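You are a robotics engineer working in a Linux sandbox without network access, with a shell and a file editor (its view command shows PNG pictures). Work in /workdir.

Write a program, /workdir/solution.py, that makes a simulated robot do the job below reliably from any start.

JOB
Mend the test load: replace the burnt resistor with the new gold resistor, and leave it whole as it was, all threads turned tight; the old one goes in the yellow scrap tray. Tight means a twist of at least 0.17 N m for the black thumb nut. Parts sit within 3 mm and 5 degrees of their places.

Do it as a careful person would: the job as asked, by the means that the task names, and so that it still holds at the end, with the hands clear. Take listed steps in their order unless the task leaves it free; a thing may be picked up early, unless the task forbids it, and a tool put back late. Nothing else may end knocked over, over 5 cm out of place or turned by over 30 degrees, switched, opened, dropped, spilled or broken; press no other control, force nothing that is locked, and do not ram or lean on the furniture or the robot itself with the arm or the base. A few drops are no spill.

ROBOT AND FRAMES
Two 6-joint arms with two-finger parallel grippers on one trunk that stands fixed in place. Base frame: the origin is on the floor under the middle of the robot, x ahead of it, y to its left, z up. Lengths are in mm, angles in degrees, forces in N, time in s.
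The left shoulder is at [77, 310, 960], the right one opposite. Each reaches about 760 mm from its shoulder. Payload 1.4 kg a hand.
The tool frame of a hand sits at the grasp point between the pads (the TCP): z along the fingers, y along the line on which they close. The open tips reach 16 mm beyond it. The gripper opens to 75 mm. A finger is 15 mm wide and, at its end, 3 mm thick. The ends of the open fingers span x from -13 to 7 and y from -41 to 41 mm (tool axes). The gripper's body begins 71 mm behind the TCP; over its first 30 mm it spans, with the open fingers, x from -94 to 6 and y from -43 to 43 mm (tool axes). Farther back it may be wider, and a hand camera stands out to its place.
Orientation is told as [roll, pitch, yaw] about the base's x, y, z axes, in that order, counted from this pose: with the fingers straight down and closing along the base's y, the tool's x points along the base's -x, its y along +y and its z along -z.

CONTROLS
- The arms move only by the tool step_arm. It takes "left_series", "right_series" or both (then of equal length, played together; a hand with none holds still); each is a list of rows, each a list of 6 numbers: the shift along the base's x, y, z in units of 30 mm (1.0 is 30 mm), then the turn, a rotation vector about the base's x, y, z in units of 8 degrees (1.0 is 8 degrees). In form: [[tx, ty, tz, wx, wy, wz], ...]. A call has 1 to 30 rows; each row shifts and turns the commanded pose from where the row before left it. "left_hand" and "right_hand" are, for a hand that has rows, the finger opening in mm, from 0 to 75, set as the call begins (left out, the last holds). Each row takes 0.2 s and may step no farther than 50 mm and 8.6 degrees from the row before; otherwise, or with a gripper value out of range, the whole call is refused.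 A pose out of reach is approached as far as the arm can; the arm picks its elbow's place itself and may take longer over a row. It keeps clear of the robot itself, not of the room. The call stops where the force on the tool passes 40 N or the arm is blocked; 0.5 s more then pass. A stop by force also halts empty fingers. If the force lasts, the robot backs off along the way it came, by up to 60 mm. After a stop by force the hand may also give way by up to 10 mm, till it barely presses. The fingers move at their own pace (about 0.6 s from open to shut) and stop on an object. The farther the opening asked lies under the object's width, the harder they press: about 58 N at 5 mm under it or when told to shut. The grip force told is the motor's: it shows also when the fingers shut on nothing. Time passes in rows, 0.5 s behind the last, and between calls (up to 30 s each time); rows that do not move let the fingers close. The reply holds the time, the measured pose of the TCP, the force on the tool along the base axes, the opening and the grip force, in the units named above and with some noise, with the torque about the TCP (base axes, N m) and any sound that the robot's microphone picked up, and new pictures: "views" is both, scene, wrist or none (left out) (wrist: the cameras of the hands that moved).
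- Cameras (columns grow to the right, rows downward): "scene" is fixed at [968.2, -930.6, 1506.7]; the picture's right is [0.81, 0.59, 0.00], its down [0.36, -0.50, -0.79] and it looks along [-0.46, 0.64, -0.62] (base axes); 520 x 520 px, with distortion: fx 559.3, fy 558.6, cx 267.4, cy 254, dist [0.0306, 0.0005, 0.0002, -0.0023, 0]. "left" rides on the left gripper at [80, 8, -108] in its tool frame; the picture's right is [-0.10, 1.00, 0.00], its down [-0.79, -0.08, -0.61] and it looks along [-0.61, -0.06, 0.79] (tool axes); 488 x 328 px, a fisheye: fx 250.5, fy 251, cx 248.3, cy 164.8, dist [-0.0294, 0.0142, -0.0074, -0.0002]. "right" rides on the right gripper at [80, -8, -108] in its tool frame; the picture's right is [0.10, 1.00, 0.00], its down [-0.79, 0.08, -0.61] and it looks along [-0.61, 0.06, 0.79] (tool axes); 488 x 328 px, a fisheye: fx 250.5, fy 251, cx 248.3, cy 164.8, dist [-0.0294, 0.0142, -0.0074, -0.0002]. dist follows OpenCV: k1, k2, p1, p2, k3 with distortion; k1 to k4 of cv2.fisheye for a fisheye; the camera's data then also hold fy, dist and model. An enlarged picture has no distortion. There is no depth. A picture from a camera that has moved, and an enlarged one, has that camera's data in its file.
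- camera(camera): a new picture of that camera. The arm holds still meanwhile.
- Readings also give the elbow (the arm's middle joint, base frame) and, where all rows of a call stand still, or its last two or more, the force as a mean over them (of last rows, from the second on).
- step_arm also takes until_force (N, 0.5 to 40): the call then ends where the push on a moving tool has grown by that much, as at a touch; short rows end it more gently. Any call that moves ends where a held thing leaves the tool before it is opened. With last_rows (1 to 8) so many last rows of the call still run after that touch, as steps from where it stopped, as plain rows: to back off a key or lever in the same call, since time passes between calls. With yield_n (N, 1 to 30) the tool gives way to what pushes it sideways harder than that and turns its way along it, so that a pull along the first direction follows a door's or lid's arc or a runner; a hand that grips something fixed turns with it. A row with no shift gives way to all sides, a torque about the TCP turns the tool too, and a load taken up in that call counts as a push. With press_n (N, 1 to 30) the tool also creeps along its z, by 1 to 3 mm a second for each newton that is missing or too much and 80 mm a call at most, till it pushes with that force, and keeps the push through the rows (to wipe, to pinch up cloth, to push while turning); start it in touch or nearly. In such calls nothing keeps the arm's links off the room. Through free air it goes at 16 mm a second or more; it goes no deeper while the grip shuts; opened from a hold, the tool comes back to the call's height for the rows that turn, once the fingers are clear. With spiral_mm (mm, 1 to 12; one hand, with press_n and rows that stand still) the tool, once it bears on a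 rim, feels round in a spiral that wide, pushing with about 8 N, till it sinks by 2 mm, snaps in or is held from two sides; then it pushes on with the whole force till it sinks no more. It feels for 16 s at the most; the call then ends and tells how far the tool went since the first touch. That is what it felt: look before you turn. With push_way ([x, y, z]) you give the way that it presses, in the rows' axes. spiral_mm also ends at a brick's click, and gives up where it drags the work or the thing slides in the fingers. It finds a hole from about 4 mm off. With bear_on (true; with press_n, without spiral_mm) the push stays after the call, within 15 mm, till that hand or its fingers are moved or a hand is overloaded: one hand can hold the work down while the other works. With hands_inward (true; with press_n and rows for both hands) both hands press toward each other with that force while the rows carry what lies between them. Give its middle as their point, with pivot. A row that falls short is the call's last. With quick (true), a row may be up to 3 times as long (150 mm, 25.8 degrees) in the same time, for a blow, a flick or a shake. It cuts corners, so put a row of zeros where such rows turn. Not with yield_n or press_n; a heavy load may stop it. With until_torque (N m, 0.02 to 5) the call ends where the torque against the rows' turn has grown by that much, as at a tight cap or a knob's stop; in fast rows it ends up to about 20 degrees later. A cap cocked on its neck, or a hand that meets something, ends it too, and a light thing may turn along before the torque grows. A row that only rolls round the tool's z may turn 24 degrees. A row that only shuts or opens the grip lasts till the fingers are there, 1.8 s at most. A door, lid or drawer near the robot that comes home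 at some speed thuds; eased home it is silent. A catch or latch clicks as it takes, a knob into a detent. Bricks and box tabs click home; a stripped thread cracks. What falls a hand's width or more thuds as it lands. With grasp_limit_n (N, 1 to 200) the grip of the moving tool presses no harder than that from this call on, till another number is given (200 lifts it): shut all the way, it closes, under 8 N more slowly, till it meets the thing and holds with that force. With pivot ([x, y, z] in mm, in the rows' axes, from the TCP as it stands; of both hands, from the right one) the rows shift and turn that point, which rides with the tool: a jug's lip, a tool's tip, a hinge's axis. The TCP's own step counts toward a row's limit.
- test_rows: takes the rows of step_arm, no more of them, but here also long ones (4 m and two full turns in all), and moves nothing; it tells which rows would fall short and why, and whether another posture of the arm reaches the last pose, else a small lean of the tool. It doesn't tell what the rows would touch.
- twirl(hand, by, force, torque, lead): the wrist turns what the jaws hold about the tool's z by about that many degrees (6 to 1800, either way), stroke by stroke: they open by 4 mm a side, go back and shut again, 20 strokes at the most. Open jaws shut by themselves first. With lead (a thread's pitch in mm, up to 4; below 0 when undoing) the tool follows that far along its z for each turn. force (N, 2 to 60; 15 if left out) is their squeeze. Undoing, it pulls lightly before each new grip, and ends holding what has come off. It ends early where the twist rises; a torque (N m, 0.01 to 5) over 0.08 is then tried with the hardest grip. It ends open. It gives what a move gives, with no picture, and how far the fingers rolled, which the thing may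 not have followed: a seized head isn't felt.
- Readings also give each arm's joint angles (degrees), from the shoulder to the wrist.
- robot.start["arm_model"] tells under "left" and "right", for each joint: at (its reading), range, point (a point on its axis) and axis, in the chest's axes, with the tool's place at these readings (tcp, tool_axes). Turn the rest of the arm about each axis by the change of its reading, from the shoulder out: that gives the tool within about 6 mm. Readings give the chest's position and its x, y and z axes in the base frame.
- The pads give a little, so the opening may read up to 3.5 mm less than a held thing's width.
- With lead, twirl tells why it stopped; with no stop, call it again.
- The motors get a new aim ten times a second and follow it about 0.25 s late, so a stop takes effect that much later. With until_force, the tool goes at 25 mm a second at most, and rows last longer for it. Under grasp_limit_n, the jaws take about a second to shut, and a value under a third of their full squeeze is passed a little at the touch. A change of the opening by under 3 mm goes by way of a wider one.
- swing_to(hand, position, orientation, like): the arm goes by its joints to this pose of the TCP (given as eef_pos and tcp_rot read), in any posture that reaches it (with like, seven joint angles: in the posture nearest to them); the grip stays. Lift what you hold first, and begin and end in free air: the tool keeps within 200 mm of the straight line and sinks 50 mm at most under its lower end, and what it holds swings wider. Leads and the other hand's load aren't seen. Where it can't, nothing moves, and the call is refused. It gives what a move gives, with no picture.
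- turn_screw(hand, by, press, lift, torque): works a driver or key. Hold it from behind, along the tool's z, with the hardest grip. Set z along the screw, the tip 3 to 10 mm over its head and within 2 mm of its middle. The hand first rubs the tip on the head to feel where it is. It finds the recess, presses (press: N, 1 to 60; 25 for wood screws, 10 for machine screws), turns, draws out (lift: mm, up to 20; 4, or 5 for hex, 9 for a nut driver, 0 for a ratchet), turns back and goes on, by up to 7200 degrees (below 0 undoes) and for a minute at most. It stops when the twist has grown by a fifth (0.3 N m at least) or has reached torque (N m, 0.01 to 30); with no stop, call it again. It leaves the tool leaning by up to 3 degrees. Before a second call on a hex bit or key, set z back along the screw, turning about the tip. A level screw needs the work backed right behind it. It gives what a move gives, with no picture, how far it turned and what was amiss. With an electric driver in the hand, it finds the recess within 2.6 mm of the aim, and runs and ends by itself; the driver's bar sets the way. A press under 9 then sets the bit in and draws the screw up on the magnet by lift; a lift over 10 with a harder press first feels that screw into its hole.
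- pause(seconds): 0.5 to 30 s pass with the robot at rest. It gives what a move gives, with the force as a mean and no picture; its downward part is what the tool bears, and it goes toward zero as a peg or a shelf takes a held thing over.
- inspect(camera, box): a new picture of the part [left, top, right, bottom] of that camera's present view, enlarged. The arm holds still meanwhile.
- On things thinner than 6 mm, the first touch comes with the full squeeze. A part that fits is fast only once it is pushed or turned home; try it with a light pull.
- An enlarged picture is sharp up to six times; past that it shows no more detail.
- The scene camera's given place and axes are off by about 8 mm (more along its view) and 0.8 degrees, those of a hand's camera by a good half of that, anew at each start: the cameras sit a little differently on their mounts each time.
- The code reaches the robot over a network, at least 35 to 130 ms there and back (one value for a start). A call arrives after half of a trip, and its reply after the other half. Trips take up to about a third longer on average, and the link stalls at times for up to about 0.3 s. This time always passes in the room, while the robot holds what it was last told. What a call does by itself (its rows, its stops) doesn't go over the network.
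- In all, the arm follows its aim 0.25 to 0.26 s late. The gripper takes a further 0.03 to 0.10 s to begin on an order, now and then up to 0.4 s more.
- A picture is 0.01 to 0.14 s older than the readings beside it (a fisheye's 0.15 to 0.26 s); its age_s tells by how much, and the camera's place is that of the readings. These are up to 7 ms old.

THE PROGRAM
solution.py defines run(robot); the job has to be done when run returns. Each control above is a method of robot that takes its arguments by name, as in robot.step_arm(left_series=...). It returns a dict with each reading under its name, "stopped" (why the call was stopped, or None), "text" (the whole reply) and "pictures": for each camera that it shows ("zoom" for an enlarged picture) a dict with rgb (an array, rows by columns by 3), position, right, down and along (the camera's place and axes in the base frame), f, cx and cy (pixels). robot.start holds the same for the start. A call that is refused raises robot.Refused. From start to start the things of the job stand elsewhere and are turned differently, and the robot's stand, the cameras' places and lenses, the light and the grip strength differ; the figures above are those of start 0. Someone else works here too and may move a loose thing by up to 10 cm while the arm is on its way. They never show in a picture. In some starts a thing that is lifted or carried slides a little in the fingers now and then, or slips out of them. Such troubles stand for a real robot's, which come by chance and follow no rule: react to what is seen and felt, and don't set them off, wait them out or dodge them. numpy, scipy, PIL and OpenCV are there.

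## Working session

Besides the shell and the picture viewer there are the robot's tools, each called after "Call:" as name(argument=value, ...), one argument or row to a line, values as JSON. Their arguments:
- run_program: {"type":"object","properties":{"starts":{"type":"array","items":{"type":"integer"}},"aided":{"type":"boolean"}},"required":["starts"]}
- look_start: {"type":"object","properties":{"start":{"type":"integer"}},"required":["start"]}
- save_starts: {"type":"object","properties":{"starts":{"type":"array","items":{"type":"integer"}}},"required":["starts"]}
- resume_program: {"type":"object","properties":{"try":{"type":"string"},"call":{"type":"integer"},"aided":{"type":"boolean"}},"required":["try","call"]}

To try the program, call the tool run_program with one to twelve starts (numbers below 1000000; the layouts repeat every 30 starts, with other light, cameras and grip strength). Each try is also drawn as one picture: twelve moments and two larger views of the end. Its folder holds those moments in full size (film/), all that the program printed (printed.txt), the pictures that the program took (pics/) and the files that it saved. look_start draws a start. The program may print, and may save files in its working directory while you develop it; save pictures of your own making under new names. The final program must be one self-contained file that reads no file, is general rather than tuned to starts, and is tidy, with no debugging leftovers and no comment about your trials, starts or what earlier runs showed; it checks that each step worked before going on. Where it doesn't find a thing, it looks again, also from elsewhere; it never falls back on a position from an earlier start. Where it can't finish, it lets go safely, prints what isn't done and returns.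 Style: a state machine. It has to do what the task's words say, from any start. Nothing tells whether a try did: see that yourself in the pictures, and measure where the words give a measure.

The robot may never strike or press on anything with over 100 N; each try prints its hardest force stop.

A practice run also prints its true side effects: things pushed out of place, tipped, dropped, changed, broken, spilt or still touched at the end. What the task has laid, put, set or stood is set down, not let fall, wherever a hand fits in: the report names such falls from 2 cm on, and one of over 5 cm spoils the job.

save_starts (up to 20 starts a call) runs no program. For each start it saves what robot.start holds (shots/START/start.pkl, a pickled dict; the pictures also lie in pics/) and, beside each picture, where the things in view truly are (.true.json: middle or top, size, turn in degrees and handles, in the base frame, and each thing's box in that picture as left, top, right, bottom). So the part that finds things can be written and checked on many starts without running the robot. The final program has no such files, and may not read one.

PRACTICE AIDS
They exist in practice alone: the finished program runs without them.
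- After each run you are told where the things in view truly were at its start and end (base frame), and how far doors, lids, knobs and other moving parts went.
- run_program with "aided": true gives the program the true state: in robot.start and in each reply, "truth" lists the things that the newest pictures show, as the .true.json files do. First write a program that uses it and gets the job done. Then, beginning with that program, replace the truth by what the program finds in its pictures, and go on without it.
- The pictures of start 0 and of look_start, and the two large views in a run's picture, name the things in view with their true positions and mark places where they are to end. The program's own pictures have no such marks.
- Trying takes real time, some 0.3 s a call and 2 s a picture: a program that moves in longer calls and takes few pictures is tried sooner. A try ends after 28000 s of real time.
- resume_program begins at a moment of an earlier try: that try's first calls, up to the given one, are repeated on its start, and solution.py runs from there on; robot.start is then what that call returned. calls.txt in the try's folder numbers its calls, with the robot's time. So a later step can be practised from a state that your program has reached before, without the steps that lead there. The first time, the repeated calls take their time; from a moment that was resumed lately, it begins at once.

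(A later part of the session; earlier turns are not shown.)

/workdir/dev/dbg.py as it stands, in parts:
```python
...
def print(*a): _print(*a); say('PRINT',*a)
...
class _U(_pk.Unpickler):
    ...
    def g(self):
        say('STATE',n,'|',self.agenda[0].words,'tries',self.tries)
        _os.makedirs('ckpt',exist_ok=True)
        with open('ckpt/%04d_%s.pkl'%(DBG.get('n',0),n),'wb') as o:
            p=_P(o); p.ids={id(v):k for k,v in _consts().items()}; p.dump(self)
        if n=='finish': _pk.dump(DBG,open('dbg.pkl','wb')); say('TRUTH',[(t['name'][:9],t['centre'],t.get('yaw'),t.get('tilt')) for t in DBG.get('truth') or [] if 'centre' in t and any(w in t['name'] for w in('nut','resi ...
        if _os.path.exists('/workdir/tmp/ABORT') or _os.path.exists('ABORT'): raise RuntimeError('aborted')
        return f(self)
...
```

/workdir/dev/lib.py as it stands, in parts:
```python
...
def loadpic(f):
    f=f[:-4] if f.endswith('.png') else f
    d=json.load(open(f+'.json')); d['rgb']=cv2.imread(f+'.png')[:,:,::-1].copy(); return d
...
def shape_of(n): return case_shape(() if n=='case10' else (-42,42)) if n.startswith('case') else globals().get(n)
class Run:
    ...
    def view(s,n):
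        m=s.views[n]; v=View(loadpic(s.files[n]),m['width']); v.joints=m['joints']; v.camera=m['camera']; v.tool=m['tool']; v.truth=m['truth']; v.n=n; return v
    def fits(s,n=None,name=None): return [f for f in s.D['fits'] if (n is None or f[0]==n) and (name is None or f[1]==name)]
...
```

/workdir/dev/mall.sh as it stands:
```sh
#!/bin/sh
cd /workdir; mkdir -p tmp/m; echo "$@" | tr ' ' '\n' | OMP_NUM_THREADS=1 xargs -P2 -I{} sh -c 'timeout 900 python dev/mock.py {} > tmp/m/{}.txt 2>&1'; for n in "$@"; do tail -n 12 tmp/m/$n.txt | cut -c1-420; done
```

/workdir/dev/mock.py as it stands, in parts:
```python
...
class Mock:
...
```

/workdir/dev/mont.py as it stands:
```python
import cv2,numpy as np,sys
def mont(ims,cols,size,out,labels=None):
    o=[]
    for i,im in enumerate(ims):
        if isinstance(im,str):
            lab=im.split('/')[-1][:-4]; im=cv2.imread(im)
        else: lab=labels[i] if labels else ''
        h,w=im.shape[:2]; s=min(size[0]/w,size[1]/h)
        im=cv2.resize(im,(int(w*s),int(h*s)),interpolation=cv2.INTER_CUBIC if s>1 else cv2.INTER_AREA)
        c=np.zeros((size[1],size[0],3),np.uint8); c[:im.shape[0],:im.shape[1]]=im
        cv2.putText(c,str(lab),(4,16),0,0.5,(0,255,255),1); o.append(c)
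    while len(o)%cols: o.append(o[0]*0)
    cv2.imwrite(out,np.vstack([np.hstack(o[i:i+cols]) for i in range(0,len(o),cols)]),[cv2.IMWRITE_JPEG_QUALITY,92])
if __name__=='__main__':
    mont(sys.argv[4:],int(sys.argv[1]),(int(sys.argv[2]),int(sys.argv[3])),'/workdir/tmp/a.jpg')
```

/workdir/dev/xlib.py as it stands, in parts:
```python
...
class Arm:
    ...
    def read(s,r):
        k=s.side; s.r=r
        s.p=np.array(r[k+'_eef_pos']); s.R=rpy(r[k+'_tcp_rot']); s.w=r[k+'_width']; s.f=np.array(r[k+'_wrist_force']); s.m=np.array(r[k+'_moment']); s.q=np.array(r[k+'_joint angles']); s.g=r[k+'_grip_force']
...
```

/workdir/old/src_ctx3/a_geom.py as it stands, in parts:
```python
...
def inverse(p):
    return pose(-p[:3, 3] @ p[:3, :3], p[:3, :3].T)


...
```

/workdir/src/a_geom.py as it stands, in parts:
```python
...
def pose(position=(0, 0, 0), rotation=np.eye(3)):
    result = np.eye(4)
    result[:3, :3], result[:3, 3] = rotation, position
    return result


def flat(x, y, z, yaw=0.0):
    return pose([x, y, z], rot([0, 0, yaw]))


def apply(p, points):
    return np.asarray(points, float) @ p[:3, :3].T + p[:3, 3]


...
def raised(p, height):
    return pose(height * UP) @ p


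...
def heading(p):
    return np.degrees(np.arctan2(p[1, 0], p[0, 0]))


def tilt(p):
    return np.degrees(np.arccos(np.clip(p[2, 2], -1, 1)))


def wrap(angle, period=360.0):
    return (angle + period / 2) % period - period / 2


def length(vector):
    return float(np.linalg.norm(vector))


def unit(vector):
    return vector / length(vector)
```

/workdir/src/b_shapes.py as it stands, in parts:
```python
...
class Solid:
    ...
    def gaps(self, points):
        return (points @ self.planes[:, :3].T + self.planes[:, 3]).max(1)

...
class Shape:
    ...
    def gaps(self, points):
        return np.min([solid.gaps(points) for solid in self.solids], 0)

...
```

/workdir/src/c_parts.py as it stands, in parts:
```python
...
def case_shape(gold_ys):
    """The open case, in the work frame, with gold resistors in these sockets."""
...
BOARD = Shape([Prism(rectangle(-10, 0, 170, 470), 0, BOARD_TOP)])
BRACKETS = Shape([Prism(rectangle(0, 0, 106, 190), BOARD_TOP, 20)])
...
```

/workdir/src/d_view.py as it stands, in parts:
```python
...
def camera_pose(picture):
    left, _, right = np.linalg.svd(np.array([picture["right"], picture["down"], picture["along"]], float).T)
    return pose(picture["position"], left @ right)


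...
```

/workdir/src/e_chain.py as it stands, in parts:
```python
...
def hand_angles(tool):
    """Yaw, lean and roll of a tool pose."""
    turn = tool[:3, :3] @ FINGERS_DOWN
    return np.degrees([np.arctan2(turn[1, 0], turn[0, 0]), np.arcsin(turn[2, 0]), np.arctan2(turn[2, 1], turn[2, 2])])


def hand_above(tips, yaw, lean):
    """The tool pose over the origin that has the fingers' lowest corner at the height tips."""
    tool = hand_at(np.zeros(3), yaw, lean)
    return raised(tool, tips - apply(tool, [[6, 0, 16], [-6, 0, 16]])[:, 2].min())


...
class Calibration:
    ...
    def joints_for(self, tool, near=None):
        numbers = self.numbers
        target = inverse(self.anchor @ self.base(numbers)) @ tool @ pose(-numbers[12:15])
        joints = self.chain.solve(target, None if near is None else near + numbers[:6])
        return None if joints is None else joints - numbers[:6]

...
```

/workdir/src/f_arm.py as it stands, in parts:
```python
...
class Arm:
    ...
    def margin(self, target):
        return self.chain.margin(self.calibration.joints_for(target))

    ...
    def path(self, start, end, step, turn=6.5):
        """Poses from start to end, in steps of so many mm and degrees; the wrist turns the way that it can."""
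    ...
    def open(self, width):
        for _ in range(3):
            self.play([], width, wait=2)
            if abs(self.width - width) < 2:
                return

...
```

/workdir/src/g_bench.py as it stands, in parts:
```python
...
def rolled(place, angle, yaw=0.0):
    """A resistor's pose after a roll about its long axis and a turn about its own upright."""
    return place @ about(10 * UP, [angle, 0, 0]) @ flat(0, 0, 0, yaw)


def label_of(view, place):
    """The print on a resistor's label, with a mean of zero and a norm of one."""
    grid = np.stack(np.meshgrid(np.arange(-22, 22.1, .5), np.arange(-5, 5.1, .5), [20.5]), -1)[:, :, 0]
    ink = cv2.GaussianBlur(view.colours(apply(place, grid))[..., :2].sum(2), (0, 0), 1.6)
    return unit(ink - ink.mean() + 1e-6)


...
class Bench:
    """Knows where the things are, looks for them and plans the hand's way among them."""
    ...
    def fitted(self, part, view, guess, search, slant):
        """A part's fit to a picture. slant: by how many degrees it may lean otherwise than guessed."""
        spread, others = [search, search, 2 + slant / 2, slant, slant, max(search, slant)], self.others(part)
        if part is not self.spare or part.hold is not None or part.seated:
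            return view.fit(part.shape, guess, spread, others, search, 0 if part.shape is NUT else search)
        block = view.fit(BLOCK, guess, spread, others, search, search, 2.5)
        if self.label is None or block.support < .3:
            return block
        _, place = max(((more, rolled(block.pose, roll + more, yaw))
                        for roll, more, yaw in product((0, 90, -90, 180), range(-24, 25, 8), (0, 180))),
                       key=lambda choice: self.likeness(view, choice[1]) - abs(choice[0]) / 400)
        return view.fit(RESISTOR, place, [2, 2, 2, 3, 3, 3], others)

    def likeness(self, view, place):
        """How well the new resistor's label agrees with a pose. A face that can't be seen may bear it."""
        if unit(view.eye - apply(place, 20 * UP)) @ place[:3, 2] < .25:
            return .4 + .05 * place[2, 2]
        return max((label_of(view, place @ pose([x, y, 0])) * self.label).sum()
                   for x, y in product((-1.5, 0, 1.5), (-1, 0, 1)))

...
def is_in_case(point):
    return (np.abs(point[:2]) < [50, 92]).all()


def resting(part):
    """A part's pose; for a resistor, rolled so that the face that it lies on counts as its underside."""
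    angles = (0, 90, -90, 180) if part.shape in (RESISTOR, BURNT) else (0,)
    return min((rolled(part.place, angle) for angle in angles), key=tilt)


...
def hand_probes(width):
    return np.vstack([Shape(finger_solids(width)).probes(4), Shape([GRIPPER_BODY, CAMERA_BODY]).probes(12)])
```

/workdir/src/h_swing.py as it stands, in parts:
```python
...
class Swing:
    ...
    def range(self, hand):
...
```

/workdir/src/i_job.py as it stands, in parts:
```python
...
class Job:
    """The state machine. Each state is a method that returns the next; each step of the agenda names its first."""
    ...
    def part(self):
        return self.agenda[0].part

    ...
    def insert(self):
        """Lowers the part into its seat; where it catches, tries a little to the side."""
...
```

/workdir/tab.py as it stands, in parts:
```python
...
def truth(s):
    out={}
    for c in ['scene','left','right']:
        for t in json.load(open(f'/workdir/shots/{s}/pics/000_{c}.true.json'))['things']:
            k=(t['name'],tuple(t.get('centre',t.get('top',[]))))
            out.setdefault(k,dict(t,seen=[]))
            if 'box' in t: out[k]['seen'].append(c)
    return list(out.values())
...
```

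```bash
cd /workdir; python - <<'E'
def sub(f,a,b):
    s=open(f).read(); assert s.count(a)==1,(f,a,s.count(a)); open(f,'w').write(s.replace(a,b))
sub('src/g_bench.py',"        if part is not self.spare or part.hold is not None or part.seated:\n","        in_seat = part.seat is not None and length((guess - part.seat)[:3, 3]) < 5\n        if part is not self.spare or part.hold is not None or in_seat:\n")
E
cat > dev/an37.py <<'E'
import sys,re; sys.path.insert(0,'/workdir/dev')
from lib import *
for s in (0,1,3,4,7,10,13,22,24,25,29):
    R=Run('014_start%d'%s); L=open(R.d+'/log.txt').read()
    n=int(re.search(r'\[(\d+) [\d.]+\] STATE finish \| read the labels',L).group(1))
    v=R.view(n); f=R.fits(n)[-1]; v.camera=inverse(f[3])@f[6]
    B=Bench(None); B.sound=[flat(0,y,16) for y in(-42,42)]; B.label=unit(sum(label_of(v,p) for p in B.sound))
    for f in R.fits(name='BLOCK'):
        if f[0]<n or is_in_case(f[2][:3,3]): continue
        v=R.view(f[0]); v.camera=f[6]; others=[(shape_of(k),p) for k,p in f[8]]; B.others=lambda part: others
        old=R.fits(f[0],'RESISTOR')
        t0=time.time(); r=B.fitted(B.spare,v,f[2],f[7][0],f[7][3]); dt=time.time()-t0
        T=[(t['yaw']+90,t['tilt']) for t in v.truth if t['name']=='gold resistor' and t['centre'][2]<822]
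        print(s,f[0],'true',T,'old',[(round(heading(o[3])),round(tilt(o[3])),round(o[4],2)) for o in old],'new',round(heading(r.pose)),round(tilt(r.pose)),round(r.support,2),r.pose[:3,3].round(1),'like %.2f'%B.likeness(v,r.pose),'%.1fs'%dt)
E
python dev/an37.py
```

```text
0 339 true [(-39.0, 13)] old [(-41, 13, 0.87)] new -41 13 0.87 [ 85.9 169.7   3.5] like 0.89 0.2s
0 341 true [(-39.0, 13)] old [(-41, 14, 0.81)] new -41 14 0.81 [ 85.  171.7   6.7] like 0.81 0.2s
0 344 true [(-39.0, 13)] old [(-40, 11, 0.77)] new -40 11 0.77 [ 87.7 170.8   5. ] like 0.64 0.2s
1 314 true [(57.0, 15)] old [(59, 19, 0.73)] new 59 13 0.72 [ 87.3 185.7   4.5] like 0.70 0.2s
1 318 true [(57.0, 15)] old [(59, 32, 0.54)] new 59 15 0.67 [ 85.8 187.8   5.1] like 0.88 0.2s
3 292 true [(172.0, 0)] old [(172, 2, 0.81)] new 172 2 0.81 [-87.8 158.4   9.2] like 0.86 0.2s
3 296 true [(172.0, 0)] old [(172, 1, 0.51)] new 172 1 0.51 [-87.7 156.5   8.1] like 0.92 0.2s
3 299 true [(172.0, 0)] old [(172, 2, 0.64)] new 172 2 0.64 [-88.1 157.4   7.9] like 0.94 0.2s
3 325 true [(-60.0, 0)] old [(-60, 4, 0.91)] new -60 4 0.91 [ 60.1 334.   -0.3] like 0.95 0.2s
3 327 true [(-60.0, 0)] old [(-60, 1, 0.73)] new -60 1 0.73 [ 59.9 330.8  -1.9] like 0.94 0.2s
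3 330 true [(-60.0, 0)] old [(-60, 2, 0.81)] new -60 2 0.81 [ 59.6 332.1  -0.5] like 0.74 0.2s
4 314 true [(120.0, 0)] old [(119, 1, 0.98)] new 119 1 0.98 [-78.2  24.9   6.6] like 0.87 0.2s
4 318 true [(120.0, 0)] old [(120, 2, 0.5)] new 120 2 0.5 [-78.   27.2   8.7] like 0.92 0.2s
4 321 true [(120.0, 0)] old [(120, 3, 0.64)] new 120 3 0.64 [-78.5  28.2   9.1] like 0.93 0.2s
4 347 true [(60.0, 0)] old [(60, 1, 0.82)] new 60 1 0.82 [-84.4 496.1   2.3] like 0.87 0.2s
4 349 true [(60.0, 0)] old [(60, 4, 0.59)] new 60 4 0.59 [-83.5 494.5   3.8] like 0.77 0.2s
4 352 true [(60.0, 0)] old [(60, 1, 0.49)] new 60 1 0.49 [-84.7 496.1   4.1] like 0.74 0.2s
7 342 true [(-18.0, 0)] old [(-19, 1, 0.9)] new -19 2 0.81 [-56.6 118.9   8.9] like 0.85 0.2s
7 344 true [(-18.0, 0)] old [(-19, 1, 0.8)] new -19 1 0.8 [-56.1 118.1   9.2] like 0.89 0.2s
7 347 true [(-18.0, 0)] old [(-19, 3, 0.56)] new -19 3 0.56 [-56.  119.5   9.5] like 0.56 0.2s
10 284 true [(12.0, 0)] old [(11, 2, 0.81)] new 11 7 0.74 [-77.2 217.9  15.4] like 0.71 0.2s
10 286 true [(12.0, 0)] old [(12, 0, 0.72)] new 12 0 0.72 [-71.5 220.9   8.3] like 0.73 0.2s
10 289 true [(12.0, 0)] old [(11, 3, 0.71)] new 11 3 0.71 [-73.2 220.3  10.2] like 0.44 0.2s
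13 318 true [(52.0, 0)] old [(52, 1, 0.69)] new 52 1 0.69 [ 23.2 190.4   5.7] like 0.92 0.2s
13 320 true [(52.0, 0)] old [(52, 2, 0.86)] new 52 2 0.86 [ 22.2 193.    6.8] like 0.95 0.2s
13 323 true [(52.0, 0)] old [(52, 2, 0.81)] new 52 2 0.81 [ 21.3 193.3   8.7] like 0.78 0.2s
13 379 true [] old [] new 16 9 0.15 [167.4 366.7   6.6] like 0.06 0.1s
13 379 true [] old [] new 16 3 0.15 [175.2 370.9   1.3] like 0.03 0.1s
22 284 true [(179.0, 0)] old [(-180, 9, 0.33)] new -180 9 0.33 [ 32.2 145.   -1.1] like 0.70 0.2s
22 285 true [(179.0, 0)] old [(180, 4, 0.44)] new 180 4 0.44 [ 28.3 144.9   3. ] like 0.86 0.2s
22 288 true [(179.0, 0)] old [(179, 1, 0.73), (179, 4, 0.7)] new 179 1 0.73 [ 24.3 144.4   6.8] like 0.98 0.2s
22 288 true [(179.0, 0)] old [(179, 1, 0.73), (179, 4, 0.7)] new 179 4 0.7 [ 27.8 143.7  -1.6] like 0.81 0.2s
22 292 true [(179.0, 0)] old [(178, 2, 0.56)] new 178 2 0.56 [ 22.5 143.2   8.2] like 0.91 0.2s
22 295 true [(179.0, 0)] old [(179, 3, 0.67)] new 179 3 0.67 [ 22.8 145.2   8.5] like 0.80 0.2s
22 321 true [(-2.0, 0)] old [(-2, 2, 0.81)] new -2 2 0.81 [ 46.4 165.7   9.4] like 0.82 0.2s
22 323 true [(-2.0, 0)] old [(-1, 2, 0.91)] new -1 2 0.91 [ 49.1 168.6   6. ] like 0.71 0.1s
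22 326 true [(-2.0, 0)] old [(-2, 2, 0.81)] new -2 2 0.81 [ 45.7 169.1   9.9] like 0.54 0.2s
24 331 true [(-1.0, 0)] old [(-1, 2, 0.81)] new -1 2 0.81 [ 19.5 297.6   2.1] like 0.90 0.2s
24 333 true [(-1.0, 0)] old [(-2, 2, 0.81)] new -2 2 0.81 [ 20.  296.8   2.6] like 0.79 0.2s
24 336 true [(-1.0, 0)] old [(-1, 2, 0.81)] new -1 2 0.81 [ 20.2 298.9   2. ] like 0.54 0.2s
25 336 true [(161.0, 14)] old [(160, 13, 0.83)] new 160 13 0.83 [-98.2 -65.7   6.9] like 0.96 0.2s
25 340 true [(161.0, 14)] old [(160, 14, 0.45)] new 160 14 0.45 [-99.  -66.4   9.6] like 0.89 0.2s
25 343 true [(161.0, 14)] old [(159, 15, 0.8)] new 159 13 0.63 [-98.8 -67.2   6.9] like 0.94 0.2s
25 369 true [(0.0, 0)] old [(0, 1, 0.98)] new 0 1 0.98 [-50.5 487.6  -1.3] like 0.96 0.2s
25 371 true [(0.0, 0)] old [(0, 2, 0.81)] new 0 2 0.81 [-53.3 488.1   1.6] like 0.91 0.2s
25 374 true [(0.0, 0)] old [(0, 3, 0.56)] new 0 3 0.56 [-53.4 488.8   1.3] like 0.67 0.2s
29 280 true [(164.0, 0)] old [(164, 1, 0.81)] new 164 1 0.81 [-47.3 132.1   8. ] like 0.88 0.2s
29 284 true [(164.0, 0)] old [(164, 1, 0.7)] new 164 1 0.7 [-47.3 133.5   7.8] like 0.90 0.2s
29 287 true [(164.0, 0)] old [(164, 2, 0.6)] new 164 10 0.73 [-46.9 137.4   7.3] like 0.80 0.2s
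29 314 true [(60.0, 0)] old [(60, 2, 0.96)] new 60 2 0.96 [-73.9 184.2   7. ] like 0.97 0.2s
29 316 true [(60.0, 0)] old [(60, 3, 0.59)] new 60 3 0.59 [-75.1 183.5   9.8] like 0.84 0.2s
29 319 true [(60.0, 0)] old [(60, 1, 0.81)] new 60 1 0.81 [-75.8 184.6   8.3] like 0.79 0.2s
```

```bash
cd /workdir; python - <<'E'
def sub(f,a,b):
    s=open(f).read(); assert s.count(a)==1,(f,a,s.count(a)); open(f,'w').write(s.replace(a,b))
sub('src/g_bench.py','''        _, place = max(((more, rolled(block.pose, roll + more, yaw))
                        for roll, more, yaw in product((0, 90, -90, 180), range(-24, 25, 8), (0, 180))),
                       key=lambda choice: self.likeness(view, choice[1]) - abs(choice[0]) / 400)
''','''        doubts = np.arange(-3, 4) * min(2 * slant, 8) if slant > 1 else [0]
        _, place = max(((doubt, rolled(block.pose, roll + doubt, yaw))
                        for roll, doubt, yaw in product((0, 90, -90, 180), doubts, (0, 180))),
                       key=lambda choice: self.likeness(view, choice[1]) - abs(choice[0]) / 200)
''')
E
python dev/an37.py | awk '{print}' | grep -v "0)\] old" | cut -c1-150;  python dev/an37.py | grep "0)\] old" | sed 's/.*new//' | awk '$2>3' ; dev/mall.sh 1 9 16 8 18 24
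```

```text
0 339 true [(-39.0, 13)] old [(-41, 13, 0.87)] new -41 13 0.87 [ 85.9 169.7   3.6] like 0.89 0.1s
0 341 true [(-39.0, 13)] old [(-41, 14, 0.81)] new -41 14 0.81 [ 85.  171.7   6.7] like 0.81 0.1s
0 344 true [(-39.0, 13)] old [(-40, 11, 0.77)] new -40 11 0.77 [ 87.7 170.8   5. ] like 0.64 0.1s
1 314 true [(57.0, 15)] old [(59, 19, 0.73)] new 59 13 0.73 [ 87.3 185.7   4.5] like 0.70 0.2s
1 318 true [(57.0, 15)] old [(59, 32, 0.54)] new 59 15 0.67 [ 85.8 187.8   5.1] like 0.88 0.2s
13 379 true [] old [] new 16 9 0.15 [167.4 366.7   6.6] like 0.06 0.1s
13 379 true [] old [] new 16 3 0.15 [175.2 370.9   1.3] like 0.03 0.1s
25 336 true [(161.0, 14)] old [(160, 13, 0.83)] new 160 13 0.83 [-98.2 -65.7   6.9] like 0.96 0.1s
25 340 true [(161.0, 14)] old [(160, 14, 0.45)] new 160 14 0.45 [-99.  -66.4   9.6] like 0.89 0.2s
25 343 true [(161.0, 14)] old [(159, 15, 0.8)] new 159 13 0.62 [-98.8 -67.2   6.9] like 0.94 0.2s
 -60 4 0.91 [ 60.1 334.   -0.3] like 0.95 0.2s
 60 4 0.59 [-83.5 494.5   3.8] like 0.77 0.1s
 -180 9 0.33 [ 32.2 145.   -1.1] like 0.70 0.2s
 180 4 0.44 [ 28.3 144.9   3. ] like 0.86 0.2s
 179 4 0.7 [ 27.8 143.7  -1.6] like 0.81 0.2s
The test load is mended.
1 calls 703 pics 163 t 977 cpu 24 set() (np.float64(3.2), 'board', 183) spare [ 0.1  0.  16.1] 0 nuts [np.float64(-0.08), np.float64(-0.08)]
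    left >[  0 132]-60/[-18  22] right>[-50 132]-30/[-30  36] cover>[  0 340]0/[ 0 22] heat >[  0 472]90/[ 0 22] burnt>[   0 -175]-60/[-60  40] new r>[-26 198]0/[-90  22] new r>[0 0]0/[ 0 22] heat >[0 0]0/[-90  22] cover>[0 0]0/[ 0 22] left >[ 0 72]-75/[-45  22] swing160 right>[  0 -72]-45/[-45  36] swing100
The test load is mended.
9 calls 715 pics 162 t 967 cpu 22 set() (np.float64(3.2), 'cover', 33) spare [ 0.   0.1 16. ] 0 nuts [np.float64(-0.08), np.float64(-0.08)]
    left >[  0 132]-60/[-20  22] right>[-50 132]-30/[-33  29] cover>[-54 340]0/[ 0 22] heat >[-24 186]90/[ 0 22] burnt>[   0 -175]-45/[-45  40] new r>[0 0]0/[ 0 22] heat >[0 0]0/[-90  22] cover>[0 0]0/[ 0 22] left >[ 0 72]-60/[-30  22] swing140 right>[  0 -72]-45/[-45  29] swing80
Could not fit the new resistor: there is no way to take hold of the new resistor
Could not fit the new resistor: there is no way to take hold of the new resistor
Could not fit the new resistor: there is no way to take hold of the new resistor
Could not fit the new resistor: there is no way to take hold of the new resistor
Could not fit the new resistor: there is no way to take hold of the new resistor
Could not fit the new resistor: there is no way to take hold of the new resistor
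Not done: fit the new resistor; fit the heat sink; fit the cover; fit the left thumb nut; fit the right thumb nut; take the hand clear
16 calls 339 pics 89 t 477 cpu 17 set() (np.float64(3.2), 'cover', 42) spare [ 92.1 -31.    5.2] 38 nuts [np.float64(6.0), np.float64(6.0)]
    left >[  0 132]-60/[10 22] right>[ 50 132]-30/[ 4 22] cover>[  0 340]0/[ 0 22] heat >[  0 188]90/[ 0 22] burnt>[   0 -175]-30/[-30  29]
Could not fit the new resistor: there is no way to take hold of the new resistor
Could not fit the new resistor: there is no way to take hold of the new resistor
Could not fit the new resistor: there is no way to take hold of the new resistor
Could not fit the new resistor: there is no way to take hold of the new resistor
Could not fit the new resistor: there is no way to take hold of the new resistor
Could not fit the new resistor: there is no way to take hold of the new resistor
Not done: fit the new resistor; fit the heat sink; fit the cover; fit the left thumb nut; fit the right thumb nut; take the hand clear
8 calls 310 pics 79 t 458 cpu 48 set() (np.float64(3.3), 'cover', 32) spare [-128.   -38.5    9. ] -93 nuts [np.float64(6.0), np.float64(6.0)]
    left >[  0 132]-90/[-13  22] right>[ 50 132]-60/[-2 22] cover>[  0 340]0/[ 0 22] heat >[-24 186]90/[ 0 22] burnt>[   0 -175]-45/[-45  22]
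Could not fit the new resistor: a pose on the way is out of reach
Could not fit the new resistor: a pose on the way is out of reach
Could not fit the new resistor: a pose on the way is out of reach
Could not fit the new resistor: a pose on the way is out of reach
Could not fit the new resistor: a pose on the way is out of reach
Could not fit the new resistor: a pose on the way is out of reach
Could not fit the new resistor: a pose on the way is out of reach
Not done: fit the new resistor; fit the heat sink; fit the cover; fit the left thumb nut; fit the right thumb nut; take the hand clear
18 calls 431 pics 83 t 562 cpu 20 set() (np.float64(-0.2), 'board', 324) spare [-92.8 240.    8.9] -90 nuts [np.float64(6.0), np.float64(6.0)]
    left >[  0 132]-60/[-6 22] right>[-50 132]-30/[-11  29] cover>[-56 386]0/[ 0 22] heat >[  0 186]90/[ 0 22] burnt>[   0 -175]-45/[-45  36]
The test load is mended.
24 calls 715 pics 162 t 969 cpu 22 set() (np.float64(3.2), 'cover', 33) spare [ 0.1  0.1 16. ] 0 nuts [np.float64(-0.08), np.float64(-0.08)]
    left >[  0 132]-60/[-20  22] right>[-50 132]-30/[-33  29] cover>[  0 420]0/[ 0 22] heat >[-20 186]90/[ 0 22] burnt>[   0 -175]-45/[-45  40] new r>[0 0]0/[ 0 22] heat >[0 0]0/[-90  22] cover>[0 0]0/[ 0 22] left >[ 0 72]-60/[-30  22] swing140 right>[  0 -72]-45/[-45  29] swing80
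```

```bash
cd /workdir; grep -c doubts src/g_bench.py; dev/mall.sh 11 12 15 17 19 20 21 23 26 27 2>&1 | grep -v "^The test load" | sed 's/np.float64//g' | cut -c1-330
```

```text
2
11 calls 715 pics 163 t 989 cpu 23 set() ((3.1), 'cover', 549) spare [ 0.   0.1 16. ] 0 nuts [(-0.08), (-0.08)]
    left >[  0 132]-90/[-33  22] right>[-50 132]-30/[-27  22] cover>[  0 340]0/[ 0 22] heat >[  0 472]90/[ 0 22] burnt>[   0 -175]-60/[-60  36] new r>[-26 198]0/[-90  22] new r>[0 0]0/[ 0 22] heat >[0 0]0/[-90  22] cover>[0 0]0/[ 0 22] left >[ 0 72]-90/[-30  22] swing180 right>[  0 -72]-45/[-45  22] swing100
12 calls 637 pics 153 t 908 cpu 22 set() ((3.2), 'cover', 509) spare [-0.1  0.  16.1] 0 nuts [(-0.08), (-0.08)]
    left >[ 28 132]-90/[-20  22] right>[-64 130]-60/[-18  22] cover>[  0 340]0/[ 0 22] heat >[  0 472]90/[ 0 22] burnt>[   0 -175]-45/[-45  22] new r>[0 0]0/[ 0 22] heat >[0 0]0/[-90  22] cover>[0 0]0/[ 0 22] left >[ 0 72]-105/[-15  22] swing180 right>[  0 -72]-105/[-45  22] swing160
15 calls 680 pics 157 t 949 cpu 22 set() ((3.2), 'cover', 514) spare [-0.1 -0.  16. ] 0 nuts [(-0.09), (-0.07)]
    left >[-18 132]-90/[-33  22] right>[-76 124]-30/[-27  22] cover>[ -2 340]0/[ 0 22] heat >[  0 472]90/[ 0 22] burnt>[   0 -175]-60/[-60  36] new r>[0 0]0/[ 0 22] heat >[0 0]0/[-90  22] cover>[0 0]0/[ 0 22] left >[ 0 72]-90/[-30  22] swing180 right>[  0 -72]-45/[-45  22] swing100
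17 calls 679 pics 157 t 941 cpu 22 set() ((3.2), 'cover', 531) spare [-0.1 -0.1 16. ] 0 nuts [(-0.09), (-0.08)]
    left >[  0 132]-90/[-33  22] right>[ 50 132]-30/[-27  22] cover>[  0 340]0/[ 0 22] heat >[-24 186]90/[ 0 22] burnt>[   0 -175]-60/[-60  36] new r>[0 0]0/[ 0 22] heat >[0 0]0/[-90  22] cover>[0 0]0/[ 0 22] left >[ 0 72]-90/[-30  22] swing180 right>[  0 -72]-45/[-45  22] swing100
19 calls 703 pics 163 t 972 cpu 24 set() ((3.2), 'board', 183) spare [ 0.1  0.1 16.1] 0 nuts [(-0.08), (-0.08)]
    left >[  0 132]-60/[-4 22] right>[-50 132]-30/[-19  22] cover>[-56 344]0/[ 0 22] heat >[ 34 350]0/[-90  22] burnt>[   0 -175]-45/[-45  36] new r>[-18 200]0/[-90  22] new r>[0 0]0/[ 0 22] heat >[0 0]0/[-90  22] cover>[0 0]0/[ 0 22] left >[ 0 72]-60/[-30  22] swing160 right>[  0 -72]-45/[-45  22] swing100
20 calls 710 pics 164 t 967 cpu 24 set() ((3.2), 'cover', 32) spare [ 0.1  0.1 16.1] 0 nuts [(-0.08), (-0.08)]
    left >[  0 132]-60/[-6 22] right>[ 50 132]-30/[-11  29] cover>[  0 340]0/[ 0 22] heat >[  0 188]90/[ 0 22] burnt>[   0 -175]-45/[-45  36] new r>[-74 478]40/[-50  22] new r>[0 0]0/[ 0 22] heat >[0 0]0/[-90  22] cover>[0 0]0/[ 0 22] left >[ 0 72]-75/[-15  22] swing140 right>[  0 -72]-60/[-30  29] swing100
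21 calls 643 pics 153 t 922 cpu 23 set() ((3.1), 'cover', 503) spare [ 0.   0.3 16. ] 0 nuts [(-0.08), (-0.08)]
    left >[  0 132]-90/[-23  22] right>[ 50 132]-60/[-12  22] cover>[ 30 346]0/[ 0 22] heat >[  0 478]90/[ 0 22] burnt>[   0 -175]-45/[-45  22] new r>[0 0]0/[ 0 22] heat >[0 0]0/[-90  22] cover>[0 0]0/[ 0 22] left >[ 0 72]-120/[-30  22] swing180 right>[  0 -72]-105/[-45  22] swing180
23 calls 714 pics 163 t 990 cpu 24 set() ((3.1), 'cover', 548) spare [ 0.   0.1 16. ] 0 nuts [(-0.08), (-0.08)]
    left >[  0 132]-90/[-33  22] right>[ 50 132]-30/[-27  22] cover>[  0 340]0/[ 0 22] heat >[-24 186]90/[ 0 22] burnt>[   0 -175]-60/[-60  36] new r>[-52 484]0/[90 22] new r>[0 0]0/[ 0 22] heat >[0 0]0/[-90  22] cover>[0 0]0/[ 0 22] left >[ 0 72]-90/[-30  22] swing180 right>[  0 -72]-45/[-45  22] swing100
26 calls 636 pics 153 t 907 cpu 21 set() ((3.2), 'cover', 508) spare [-0.1  0.1 16.1] 0 nuts [(-0.08), (-0.08)]
    left >[  0 132]-90/[-20  22] right>[-50 132]-60/[-18  22] cover>[ 22 344]0/[ 0 22] heat >[  0 476]90/[ 0 22] burnt>[   0 -175]-45/[-45  22] new r>[0 0]0/[ 0 22] heat >[0 0]0/[-90  22] cover>[0 0]0/[ 0 22] left >[ 0 72]-105/[-15  22] swing180 right>[  0 -72]-105/[-45  22] swing160
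27 calls 681 pics 162 t 955 cpu 22 set() ((3.2), 'cover', 546) spare [-0.1  0.  16.1] 0 nuts [(-0.08), (-0.08)]
    left >[ 34 132]-90/[-18  22] right>[  2 172]-30/[ 6 22] cover>[  0 340]0/[ 0 22] heat >[  0 472]90/[ 0 22] burnt>[   0 -175]-45/[-45  22] new r>[-76 174]60/[-30  22] new r>[0 0]0/[ 0 22] heat >[0 0]0/[-90  22] cover>[0 0]0/[ 0 22] left >[ 0 72]-105/[-15  22] swing180 right>[  0 -72]-60/[-30  22] swing140
```

```bash
cd /workdir; python - <<'E'
import sys; sys.path.insert(0,'/workdir/dev')
from lib import *
import tab
for n in range(30):
    T=tab.truth(n); c=[t for t in T if t['name']=='red vented cover'][0]['centre']; g=[t for t in T if t['name']=='gold resistor' and t['centre'][2]!=826][0]
    p=np.array(g['centre']); print(n,c[:2],'spare',p,'W',(p-c)[:2],'yaw',wrap(g['yaw']+90),'tilt',g['tilt'],'dL',round(length(p[:2]-[60,300])),'bL',round(np.degrees(np.arctan2(p[1]-300,p[0]-60))),'dR',round(length(p[:2]-[60,-300])),'bR',round(np.degrees(np.arctan2(p[1]+300,p[0]-60))))
s=pickle.load(open('shots/8/start.pkl','rb')); print(np.array(s['arm_model']['left']['range']), s['arm_model']['left']['at'], s['arm_model']['left']['point'])
E
cat dev/an31.py
```

```text
0 [460.0, 0.0] spare [545. 171. 816.] W [ 85. 171.] yaw -38.0 tilt 14 dL 502 bL -15 dR 676 bR 44
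1 [410.0, -50.0] spare [495. 137. 815.] W [ 85. 187.] yaw 56.0 tilt 16 dL 465 bL -21 dR 617 bR 45
2 [410.0, 0.0] spare [365. 167. 818.] W [-45. 167.] yaw -171.0 tilt 0 dL 333 bL -24 dR 558 bR 57
3 [410.0, 100.0] spare [323. 258. 818.] W [-87. 158.] yaw 172.0 tilt 0 dL 266 bL -9 dR 617 bR 65
4 [510.0, 150.0] spare [430. 177. 818.] W [-80.  27.] yaw 120.0 tilt 0 dL 390 bL -18 dR 604 bR 52
5 [510.0, 100.0] spare [407.  98. 816.] W [-103.   -2.] yaw -134.0 tilt 15 dL 402 bL -30 dR 528 bR 49
6 [460.0, 150.0] spare [508. 359. 818.] W [ 48. 209.] yaw 4.0 tilt 0 dL 452 bL 8 dR 797 bR 56
7 [410.0, 0.0] spare [354. 118. 818.] W [-56. 118.] yaw -18.0 tilt 0 dL 346 bL -32 dR 511 bR 55
8 [410.0, 150.0] spare [292. 111. 809.] W [-118.  -39.] yaw -93.0 tilt 90 dL 299 bL -39 dR 472 bR 61
9 [460.0, 0.0] spare [505. 256. 814.] W [ 45. 256.] yaw -40.0 tilt 11 dL 447 bL -6 dR 712 bR 51
10 [360.0, 100.0] spare [288. 320. 818.] W [-72. 220.] yaw 12.0 tilt 0 dL 229 bL 5 dR 661 bR 70
11 [410.0, 0.0] spare [476. 167. 818.] W [ 66. 167.] yaw 106.0 tilt 0 dL 437 bL -18 dR 625 bR 48
12 [410.0, 100.0] spare [382. 269. 818.] W [-28. 169.] yaw -15.0 tilt 0 dL 323 bL -5 dR 654 bR 60
13 [460.0, 50.0] spare [480. 242. 818.] W [ 20. 192.] yaw 52.0 tilt 0 dL 424 bL -8 dR 686 bR 52
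14 [360.0, 100.0] spare [260. 123. 817.] W [-100.   23.] yaw -4.0 tilt 16 dL 267 bL -42 dR 468 bR 65
15 [410.0, 0.0] spare [439. 143. 818.] W [ 29. 143.] yaw -89.0 tilt 0 dL 410 bL -23 dR 583 bR 49
16 [510.0, 150.0] spare [604. 119. 815.] W [ 94. -31.] yaw 37.0 tilt 11 dL 573 bL -18 dR 687 bR 38
17 [410.0, 0.0] spare [322. 103. 818.] W [-88. 103.] yaw -55.0 tilt 0 dL 328 bL -37 dR 481 bR 57
18 [510.0, 100.0] spare [513. 357. 809.] W [  3. 257.] yaw -128.0 tilt 90 dL 457 bL 7 dR 798 bR 55
19 [460.0, 50.0] spare [485. 264. 818.] W [ 25. 214.] yaw 109.0 tilt 0 dL 427 bL -5 dR 706 bR 53
20 [510.0, 100.0] spare [417. 220. 818.] W [-93. 120.] yaw 127.0 tilt 0 dL 366 bL -13 dR 631 bR 56
21 [360.0, 100.0] spare [314. 310. 818.] W [-46. 210.] yaw 77.0 tilt 0 dL 254 bL 2 dR 661 bR 67
22 [410.0, 150.0] spare [433. 295. 818.] W [ 23. 145.] yaw 179.0 tilt 0 dL 373 bL -1 dR 702 bR 58
23 [410.0, 0.0] spare [310. 114. 817.] W [-100.  114.] yaw -161.0 tilt 15 dL 312 bL -37 dR 484 bR 59
24 [460.0, 0.0] spare [480. 297. 810.] W [ 20. 297.] yaw -1.0 tilt 0 dL 420 bL 0 dR 730 bR 55
25 [510.0, 100.0] spare [410.  36. 817.] W [-100.  -64.] yaw 162.0 tilt 15 dL 438 bL -37 dR 485 bR 44
26 [410.0, 100.0] spare [392. 315. 818.] W [-18. 215.] yaw -23.0 tilt 0 dL 332 bL 3 dR 699 bR 62
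27 [460.0, 100.0] spare [427. 232. 818.] W [-33. 132.] yaw 167.0 tilt 0 dL 373 bL -10 dR 646 bR 55
28 [460.0, 50.0] spare [373. -40. 818.] W [-87. -90.] yaw -92.0 tilt 0 dL 462 bL -47 dR 407 bR 40
29 [360.0, 150.0] spare [312. 284. 818.] W [-48. 134.] yaw 164.0 tilt 0 dL 253 bL -4 dR 636 bR 67
[[-148.  173.]
 [ -88.  118.]
 [   0.    0.]
 [   2.  175.]
 [ -88.   88.]
 [   2.  178.]
 [-118.  118.]] [6.85, 1.91, 0.0, 91.66, 86.24, 89.72, 6.57] [[60.0, 300.0, -40.9], [79.9, 297.6, 0.0], [79.9, 297.6, 0.0], [88.6, 296.5, 263.9], [335.1, 267.0, 308.5], [374.5, 262.2, 234.6], [335.4, 266.8, 199.2]]
import sys; sys.path.insert(0,'/workdir/dev')
from mock import *
n=int(sys.argv[1]); M=lib.M=Mock(n); job=Job(M); b=job.bench; arm=job.arm
arm.calibration.origin=inverse(M.W)
for p in b.parts: p.place=None
b.case=case_shape((-42,42)); sp=b.spare; sp.place=inverse(M.W)@M.O['spare'].place
print(sp.place.round(2), arm.bearing(sp.place[:3,3]))
for g in sp.grips:
    for lean in (36,38,40,41,42,43,46):
        out=[]
        for off in (0,-16,16):
            t=resting(sp)@pose([off*(g.width<30),0,0])@hand_above(g.tips,g.yaw,lean)
            out.append((round(min(arm.chain.margin(arm.calibration.joints_for(x)) for x in (t,raised(t,45)))),round(b.clearance(raised(t,3),g.opening,sp),1)))
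        if out[0][0]>-40: print(g.yaw,lean,hand_angles(t).round(),out)
for lean in (36,43):
  for tips in (4,8):
    g=sp.grips[2]; t=raised(resting(sp)@hand_above(tips,g.yaw,lean),3); P=apply(t,hand_probes(72))
    for name,(sh,pl) in zip(['board','brk','case'],[(BOARD,np.eye(4)),(BRACKETS,np.eye(4)),(b.case,np.eye(4))]):
        G=sh.gaps(P); print(lean,tips,name,G.min().round(1),P[G.argmin()].round(),hand_probes(72)[G.argmin()].round())
    print(P[:,2].min(), arm.calibration.joints_for(t))
```

```bash
cd /workdir; cat > dev/an38.py <<'E'
import sys; sys.path.insert(0,'/workdir/dev')
from mock import *
n=int(sys.argv[1]); M=lib.M=Mock(n); job=Job(M); b=job.bench; arm=job.arm
arm.calibration.origin=inverse(M.W)
for p in b.parts: p.place=None
b.case=case_shape((-42,42)); sp=b.spare; sp.place=inverse(M.W)@M.O['spare'].place
leans=eval(sys.argv[2]); offs=eval(sys.argv[3])
things=[('board',BOARD),('brk',BRACKETS),('case',b.case)]
for g in sp.grips:
    for off in offs:
      for lean in leans:
        t=resting(sp)@hand_above(g.tips,g.yaw+off,lean)
        q=[arm.calibration.joints_for(x) for x in (t,raised(t,45))]
        if q[0] is None or arm.chain.margin(q[0],0)<0: continue
        P=apply(raised(t,3),hand_probes(g.opening)); G=[(round(sh.gaps(P).min(),1),nm,hand_probes(g.opening)[sh.gaps(P).argmin()].round().tolist()) for nm,sh in things]+[(round(P[:,2].min(),1),'table',hand_probes(g.opening)[P[:,2].argmin()].round().tolist())]
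        print(g.yaw,g.tips,off,lean,hand_angles(t).round(),q[0].round(),[round(arm.chain.margin(x)) for x in q],*min(G))
E
python dev/an38.py 16 "(29,36,40,43,46)" "(0,-20,10)" | sed 's/  */ /g'
```

```text
0 10.5 -20 40 [15. 29. 4.] [ 22. 66. 39. 54. 110. 34.] [-1, -21] 11.9 board [6.0, 16.0, 16.0]
0 10.5 -20 43 [15. 32. 4.] [ 23. 61. 48. 46. 112. 34.] [8, -2] 12.0 board [6.0, 18.0, 16.0]
0 10.5 -20 46 [14. 35. 4.] [ 23. 58. 55. 40. 114. 33.] [15, 7] 7.3 case [90.0, -9.0, -94.0]
-90 4 0 36 [-48. 29. -10.] [ 13. 76. 20. 65. 66. -33.] [-20, -90] 5.3 brk [6.0, -40.0, 8.0]
-90 4 0 40 [-47. 33. -10.] [ 12. 65. 42. 51. 63. -32.] [2, -11] 3.7 case [90.0, 14.0, -94.0]
-90 4 0 43 [-46. 36. -11.] [ 12. 61. 50. 43. 61. -31.] [10, 2] 0.2 case [90.0, 14.0, -94.0]
-90 4 0 46 [-45. 39. -11.] [ 11. 58. 57. 37. 60. -30.] [17, 11] -0.2 case [94.0, -2.0, -99.0]
-90 4 10 36 [-39. 28. -8.] [ 14. 67. 38. 53. 71. -23.] [-2, -21] 6.8 case [90.0, 2.0, -94.0]
-90 4 10 40 [-38. 32. -9.] [ 14. 60. 51. 42. 69. -22.] [11, 3] 4.3 case [90.0, 2.0, -94.0]
-90 4 10 43 [-37. 35. -9.] [ 13. 57. 59. 35. 68. -21.] [19, 12] 2.2 case [90.0, 25.0, -94.0]
-90 4 10 46 [-37. 38. -9.] [ 13. 54. 65. 29. 67. -20.] [25, 20] -1.1 case [102.0, 11.0, -110.0]
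-90 9 0 40 [-47. 33. -10.] [ 12. 66. 40. 52. 63. -32.] [0, -15] 6.9 case [90.0, 25.0, -94.0]
-90 9 0 43 [-46. 36. -11.] [ 12. 62. 49. 45. 61. -31.] [9, 0] 1.8 case [90.0, 14.0, -94.0]
-90 9 0 46 [-45. 39. -11.] [ 11. 58. 56. 38. 60. -31.] [16, 9] -0.2 case [94.0, -2.0, -99.0]
-90 9 10 36 [-39. 28. -8.] [ 14. 67. 36. 55. 71. -23.] [-4, -90] 9.8 brk [6.0, -40.0, 8.0]
-90 9 10 40 [-38. 32. -9.] [ 14. 61. 50. 44. 69. -22.] [10, 1] 4.7 case [90.0, 2.0, -94.0]
-90 9 10 43 [-37. 35. -9.] [ 13. 57. 58. 36. 68. -21.] [18, 11] 3.3 case [90.0, 2.0, -94.0]
-90 9 10 46 [-37. 38. -9.] [ 13. 54. 64. 30. 67. -21.] [24, 18] 1.8 case [90.0, 25.0, -94.0]
```

```bash
cd /workdir; python dev/an38.py 8 "(-34,-24,-10,8,22,36)" "(0,)" | sed 's/  */ /g'; echo;  python dev/an38.py 18 "(-34,-24,-10,8,22,36,46)" "(0,)" | sed 's/  */ /g'; python - <<'E'
import sys; sys.path.insert(0,'/workdir/dev')
from lib import *
import tab
ims=[]
for n in (8,16,18):
    f=glob.glob('/workdir/shots/%d/pics/*scene.png'%n)[0]; im=cv2.imread(f)
    g=[t for t in tab.truth(n) if t['name']=='gold resistor' and t['centre'][2]!=826][0]; p=loadpic(f); C=camera_pose(p); l=(np.array(g['centre'])-C[:3,3])@C[:3,:3]; u=(l[:2]/l[2]*p['f']+[p['cx'],p['cy']]).astype(int)
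    ims.append(cv2.resize(im[u[1]-55:u[1]+55,u[0]-55:u[0]+55],None,fx=4,fy=4,interpolation=cv2.INTER_CUBIC))
cv2.imwrite('tmp/a.jpg',np.hstack(ims))
E
```

```text
0 10.5 0 -34 [-93. -34. 0.] [ 55. 47. 88. 72. 110. -33.] [4, -4] 4.6 board [-6.0, 18.0, 16.0]
0 10.5 0 -24 [-93. -24. 0.] [ 53. 39. 97. 63. 105. -38.] [13, 5] 4.6 board [-6.0, 18.0, 16.0]
0 10.5 0 -10 [-93. -10. 0.] [ 49. 28. 109. 50. 97. -44.] [26, 16] 4.7 board [-6.0, 18.0, 16.0]
0 10.5 0 8 [-93. 8. 0.] [ 42. 16. 122. 37. 84. -51.] [28, 29] 4.5 board [6.0, 18.0, 16.0]
0 10.5 0 22 [-93. 22. 0.] [ 35. 10. 130. 28. 71. -56.] [20, 25] 4.5 board [6.0, 18.0, 16.0]
0 10.5 0 36 [-93. 36. 0.] [ 27. 7. 138. 19. 57. -61.] [12, 18] 4.5 board [6.0, 18.0, 16.0]
180 10.5 0 -34 [ 87. -34. 0.] [ 13. 15. 143. 16. 57. 102.] [7, 7] 4.5 board [-6.0, -18.0, 16.0]
180 10.5 0 -24 [ 87. -24. 0.] [ 18. 11. 140. 22. 67. 107.] [2, 2] 4.5 board [-6.0, -18.0, 16.0]
180 10.5 0 -10 [ 87. -10. 0.] [ 26. 10. 134. 32. 81. 114.] [-5, -5] 4.5 board [-6.0, -18.0, 16.0]
90 4 0 -34 [ -3. -34. 0.] [28. 53. 79. 79. 76. 21.] [-3, -10] -6.8 case [-94.0, 5.0, -71.0]
90 4 0 -24 [ -3. -24. 0.] [30. 44. 90. 68. 80. 25.] [8, 0] -0.6 case [-94.0, -27.0, -71.0]
90 4 0 -10 [ -3. -10. 0.] [ 32. 32. 105. 52. 85. 29.] [24, 15] 6.0 table [-6.0, -36.0, 16.0]
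90 4 0 8 [-3. 8. 0.] [ 37. 18. 122. 34. 95. 34.] [28, 32] 6.0 table [6.0, -36.0, 16.0]
90 4 0 22 [-3. 22. 0.] [ 43. 9. 134. 20. 104. 37.] [16, 21] 6.0 table [6.0, -36.0, 16.0]
90 4 0 36 [-3. 36. 0.] [ 49. 3. 146. 5. 115. 40.] [4, 10] 6.0 table [6.0, -36.0, 16.0]
90 9 0 -34 [ -3. -34. 0.] [28. 53. 79. 80. 76. 21.] [-4, -11] -2.1 case [-94.0, 5.0, -71.0]
90 9 0 -24 [ -3. -24. 0.] [30. 43. 90. 68. 80. 25.] [8, 0] -0.6 case [-94.0, -27.0, -71.0]
90 9 0 -10 [ -3. -10. 0.] [ 32. 31. 104. 53. 85. 29.] [23, 14] 11.0 board [-13.0, 36.0, 7.0]
90 9 0 8 [-3. 8. 0.] [ 37. 17. 122. 35. 95. 34.] [28, 31] 11.0 table [6.0, -36.0, 16.0]
90 9 0 22 [-3. 22. 0.] [ 43. 8. 134. 21. 104. 37.] [16, 22] 11.0 table [6.0, -36.0, 16.0]
90 9 0 36 [-3. 36. 0.] [ 49. 2. 145. 6. 115. 40.] [5, 10] 11.0 table [6.0, -36.0, 16.0]

180 10.5 0 -10 [ 52. -10. 0.] [-13. 70. 33. 85. 84. 39.] [-9, -90] 6.1 board [3.0, -18.0, 16.0]
180 10.5 0 8 [52. 8. 0.] [-9. 48. 70. 56. 96. 43.] [20, 12] 4.9 board [6.0, -18.0, 16.0]
180 10.5 0 22 [52. 22. 0.] [ -5. 39. 88. 38. 106. 45.] [38, 29] 6.2 board [6.0, -18.0, 16.0]
180 10.5 0 36 [52. 36. 0.] [ -0. 33. 102. 21. 118. 46.] [40, 40] 7.6 board [6.0, -16.0, 12.0]
180 10.5 0 46 [52. 46. 0.] [ 3. 30. 110. 9. 126. 45.] [32, 32] 7.2 board [6.0, -18.0, 12.0]
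90 4 0 -10 [-38. -10. 0.] [ -1. 70. 35. 83. 96. -39.] [-7, -90] -2.0 board [-6.0, -36.0, 16.0]
90 4 0 8 [-38. 8. 0.] [ -6. 49. 71. 54. 84. -43.] [22, 13] -2.0 board [6.0, -38.0, 16.0]
90 4 0 22 [-38. 22. 0.] [-10. 39. 88. 37. 74. -46.] [39, 30] -2.0 board [6.0, -36.0, 16.0]
90 4 0 36 [-38. 36. 0.] [-14. 33. 102. 20. 62. -46.] [40, 40] -2.0 board [6.0, -36.0, 16.0]
90 4 0 46 [-38. 46. 0.] [-17. 31. 111. 8. 54. -45.] [32, 32] -2.0 board [6.0, -36.0, 16.0]
90 9 0 -10 [-38. -10. 0.] [ -1. 70. 33. 85. 96. -39.] [-9, -90] 3.0 board [-6.0, -36.0, 16.0]
90 9 0 8 [-38. 8. 0.] [ -6. 48. 70. 55. 84. -43.] [21, 12] 3.0 board [6.0, -36.0, 16.0]
90 9 0 22 [-38. 22. 0.] [-10. 39. 88. 38. 74. -46.] [38, 29] 3.0 board [6.0, -36.0, 16.0]
90 9 0 36 [-38. 36. 0.] [-14. 33. 102. 21. 62. -46.] [40, 40] 3.0 board [6.0, -36.0, 16.0]
90 9 0 46 [-38. 46. 0.] [-17. 31. 110. 9. 54. -45.] [32, 32] 3.0 board [6.0, -36.0, 16.0]
```

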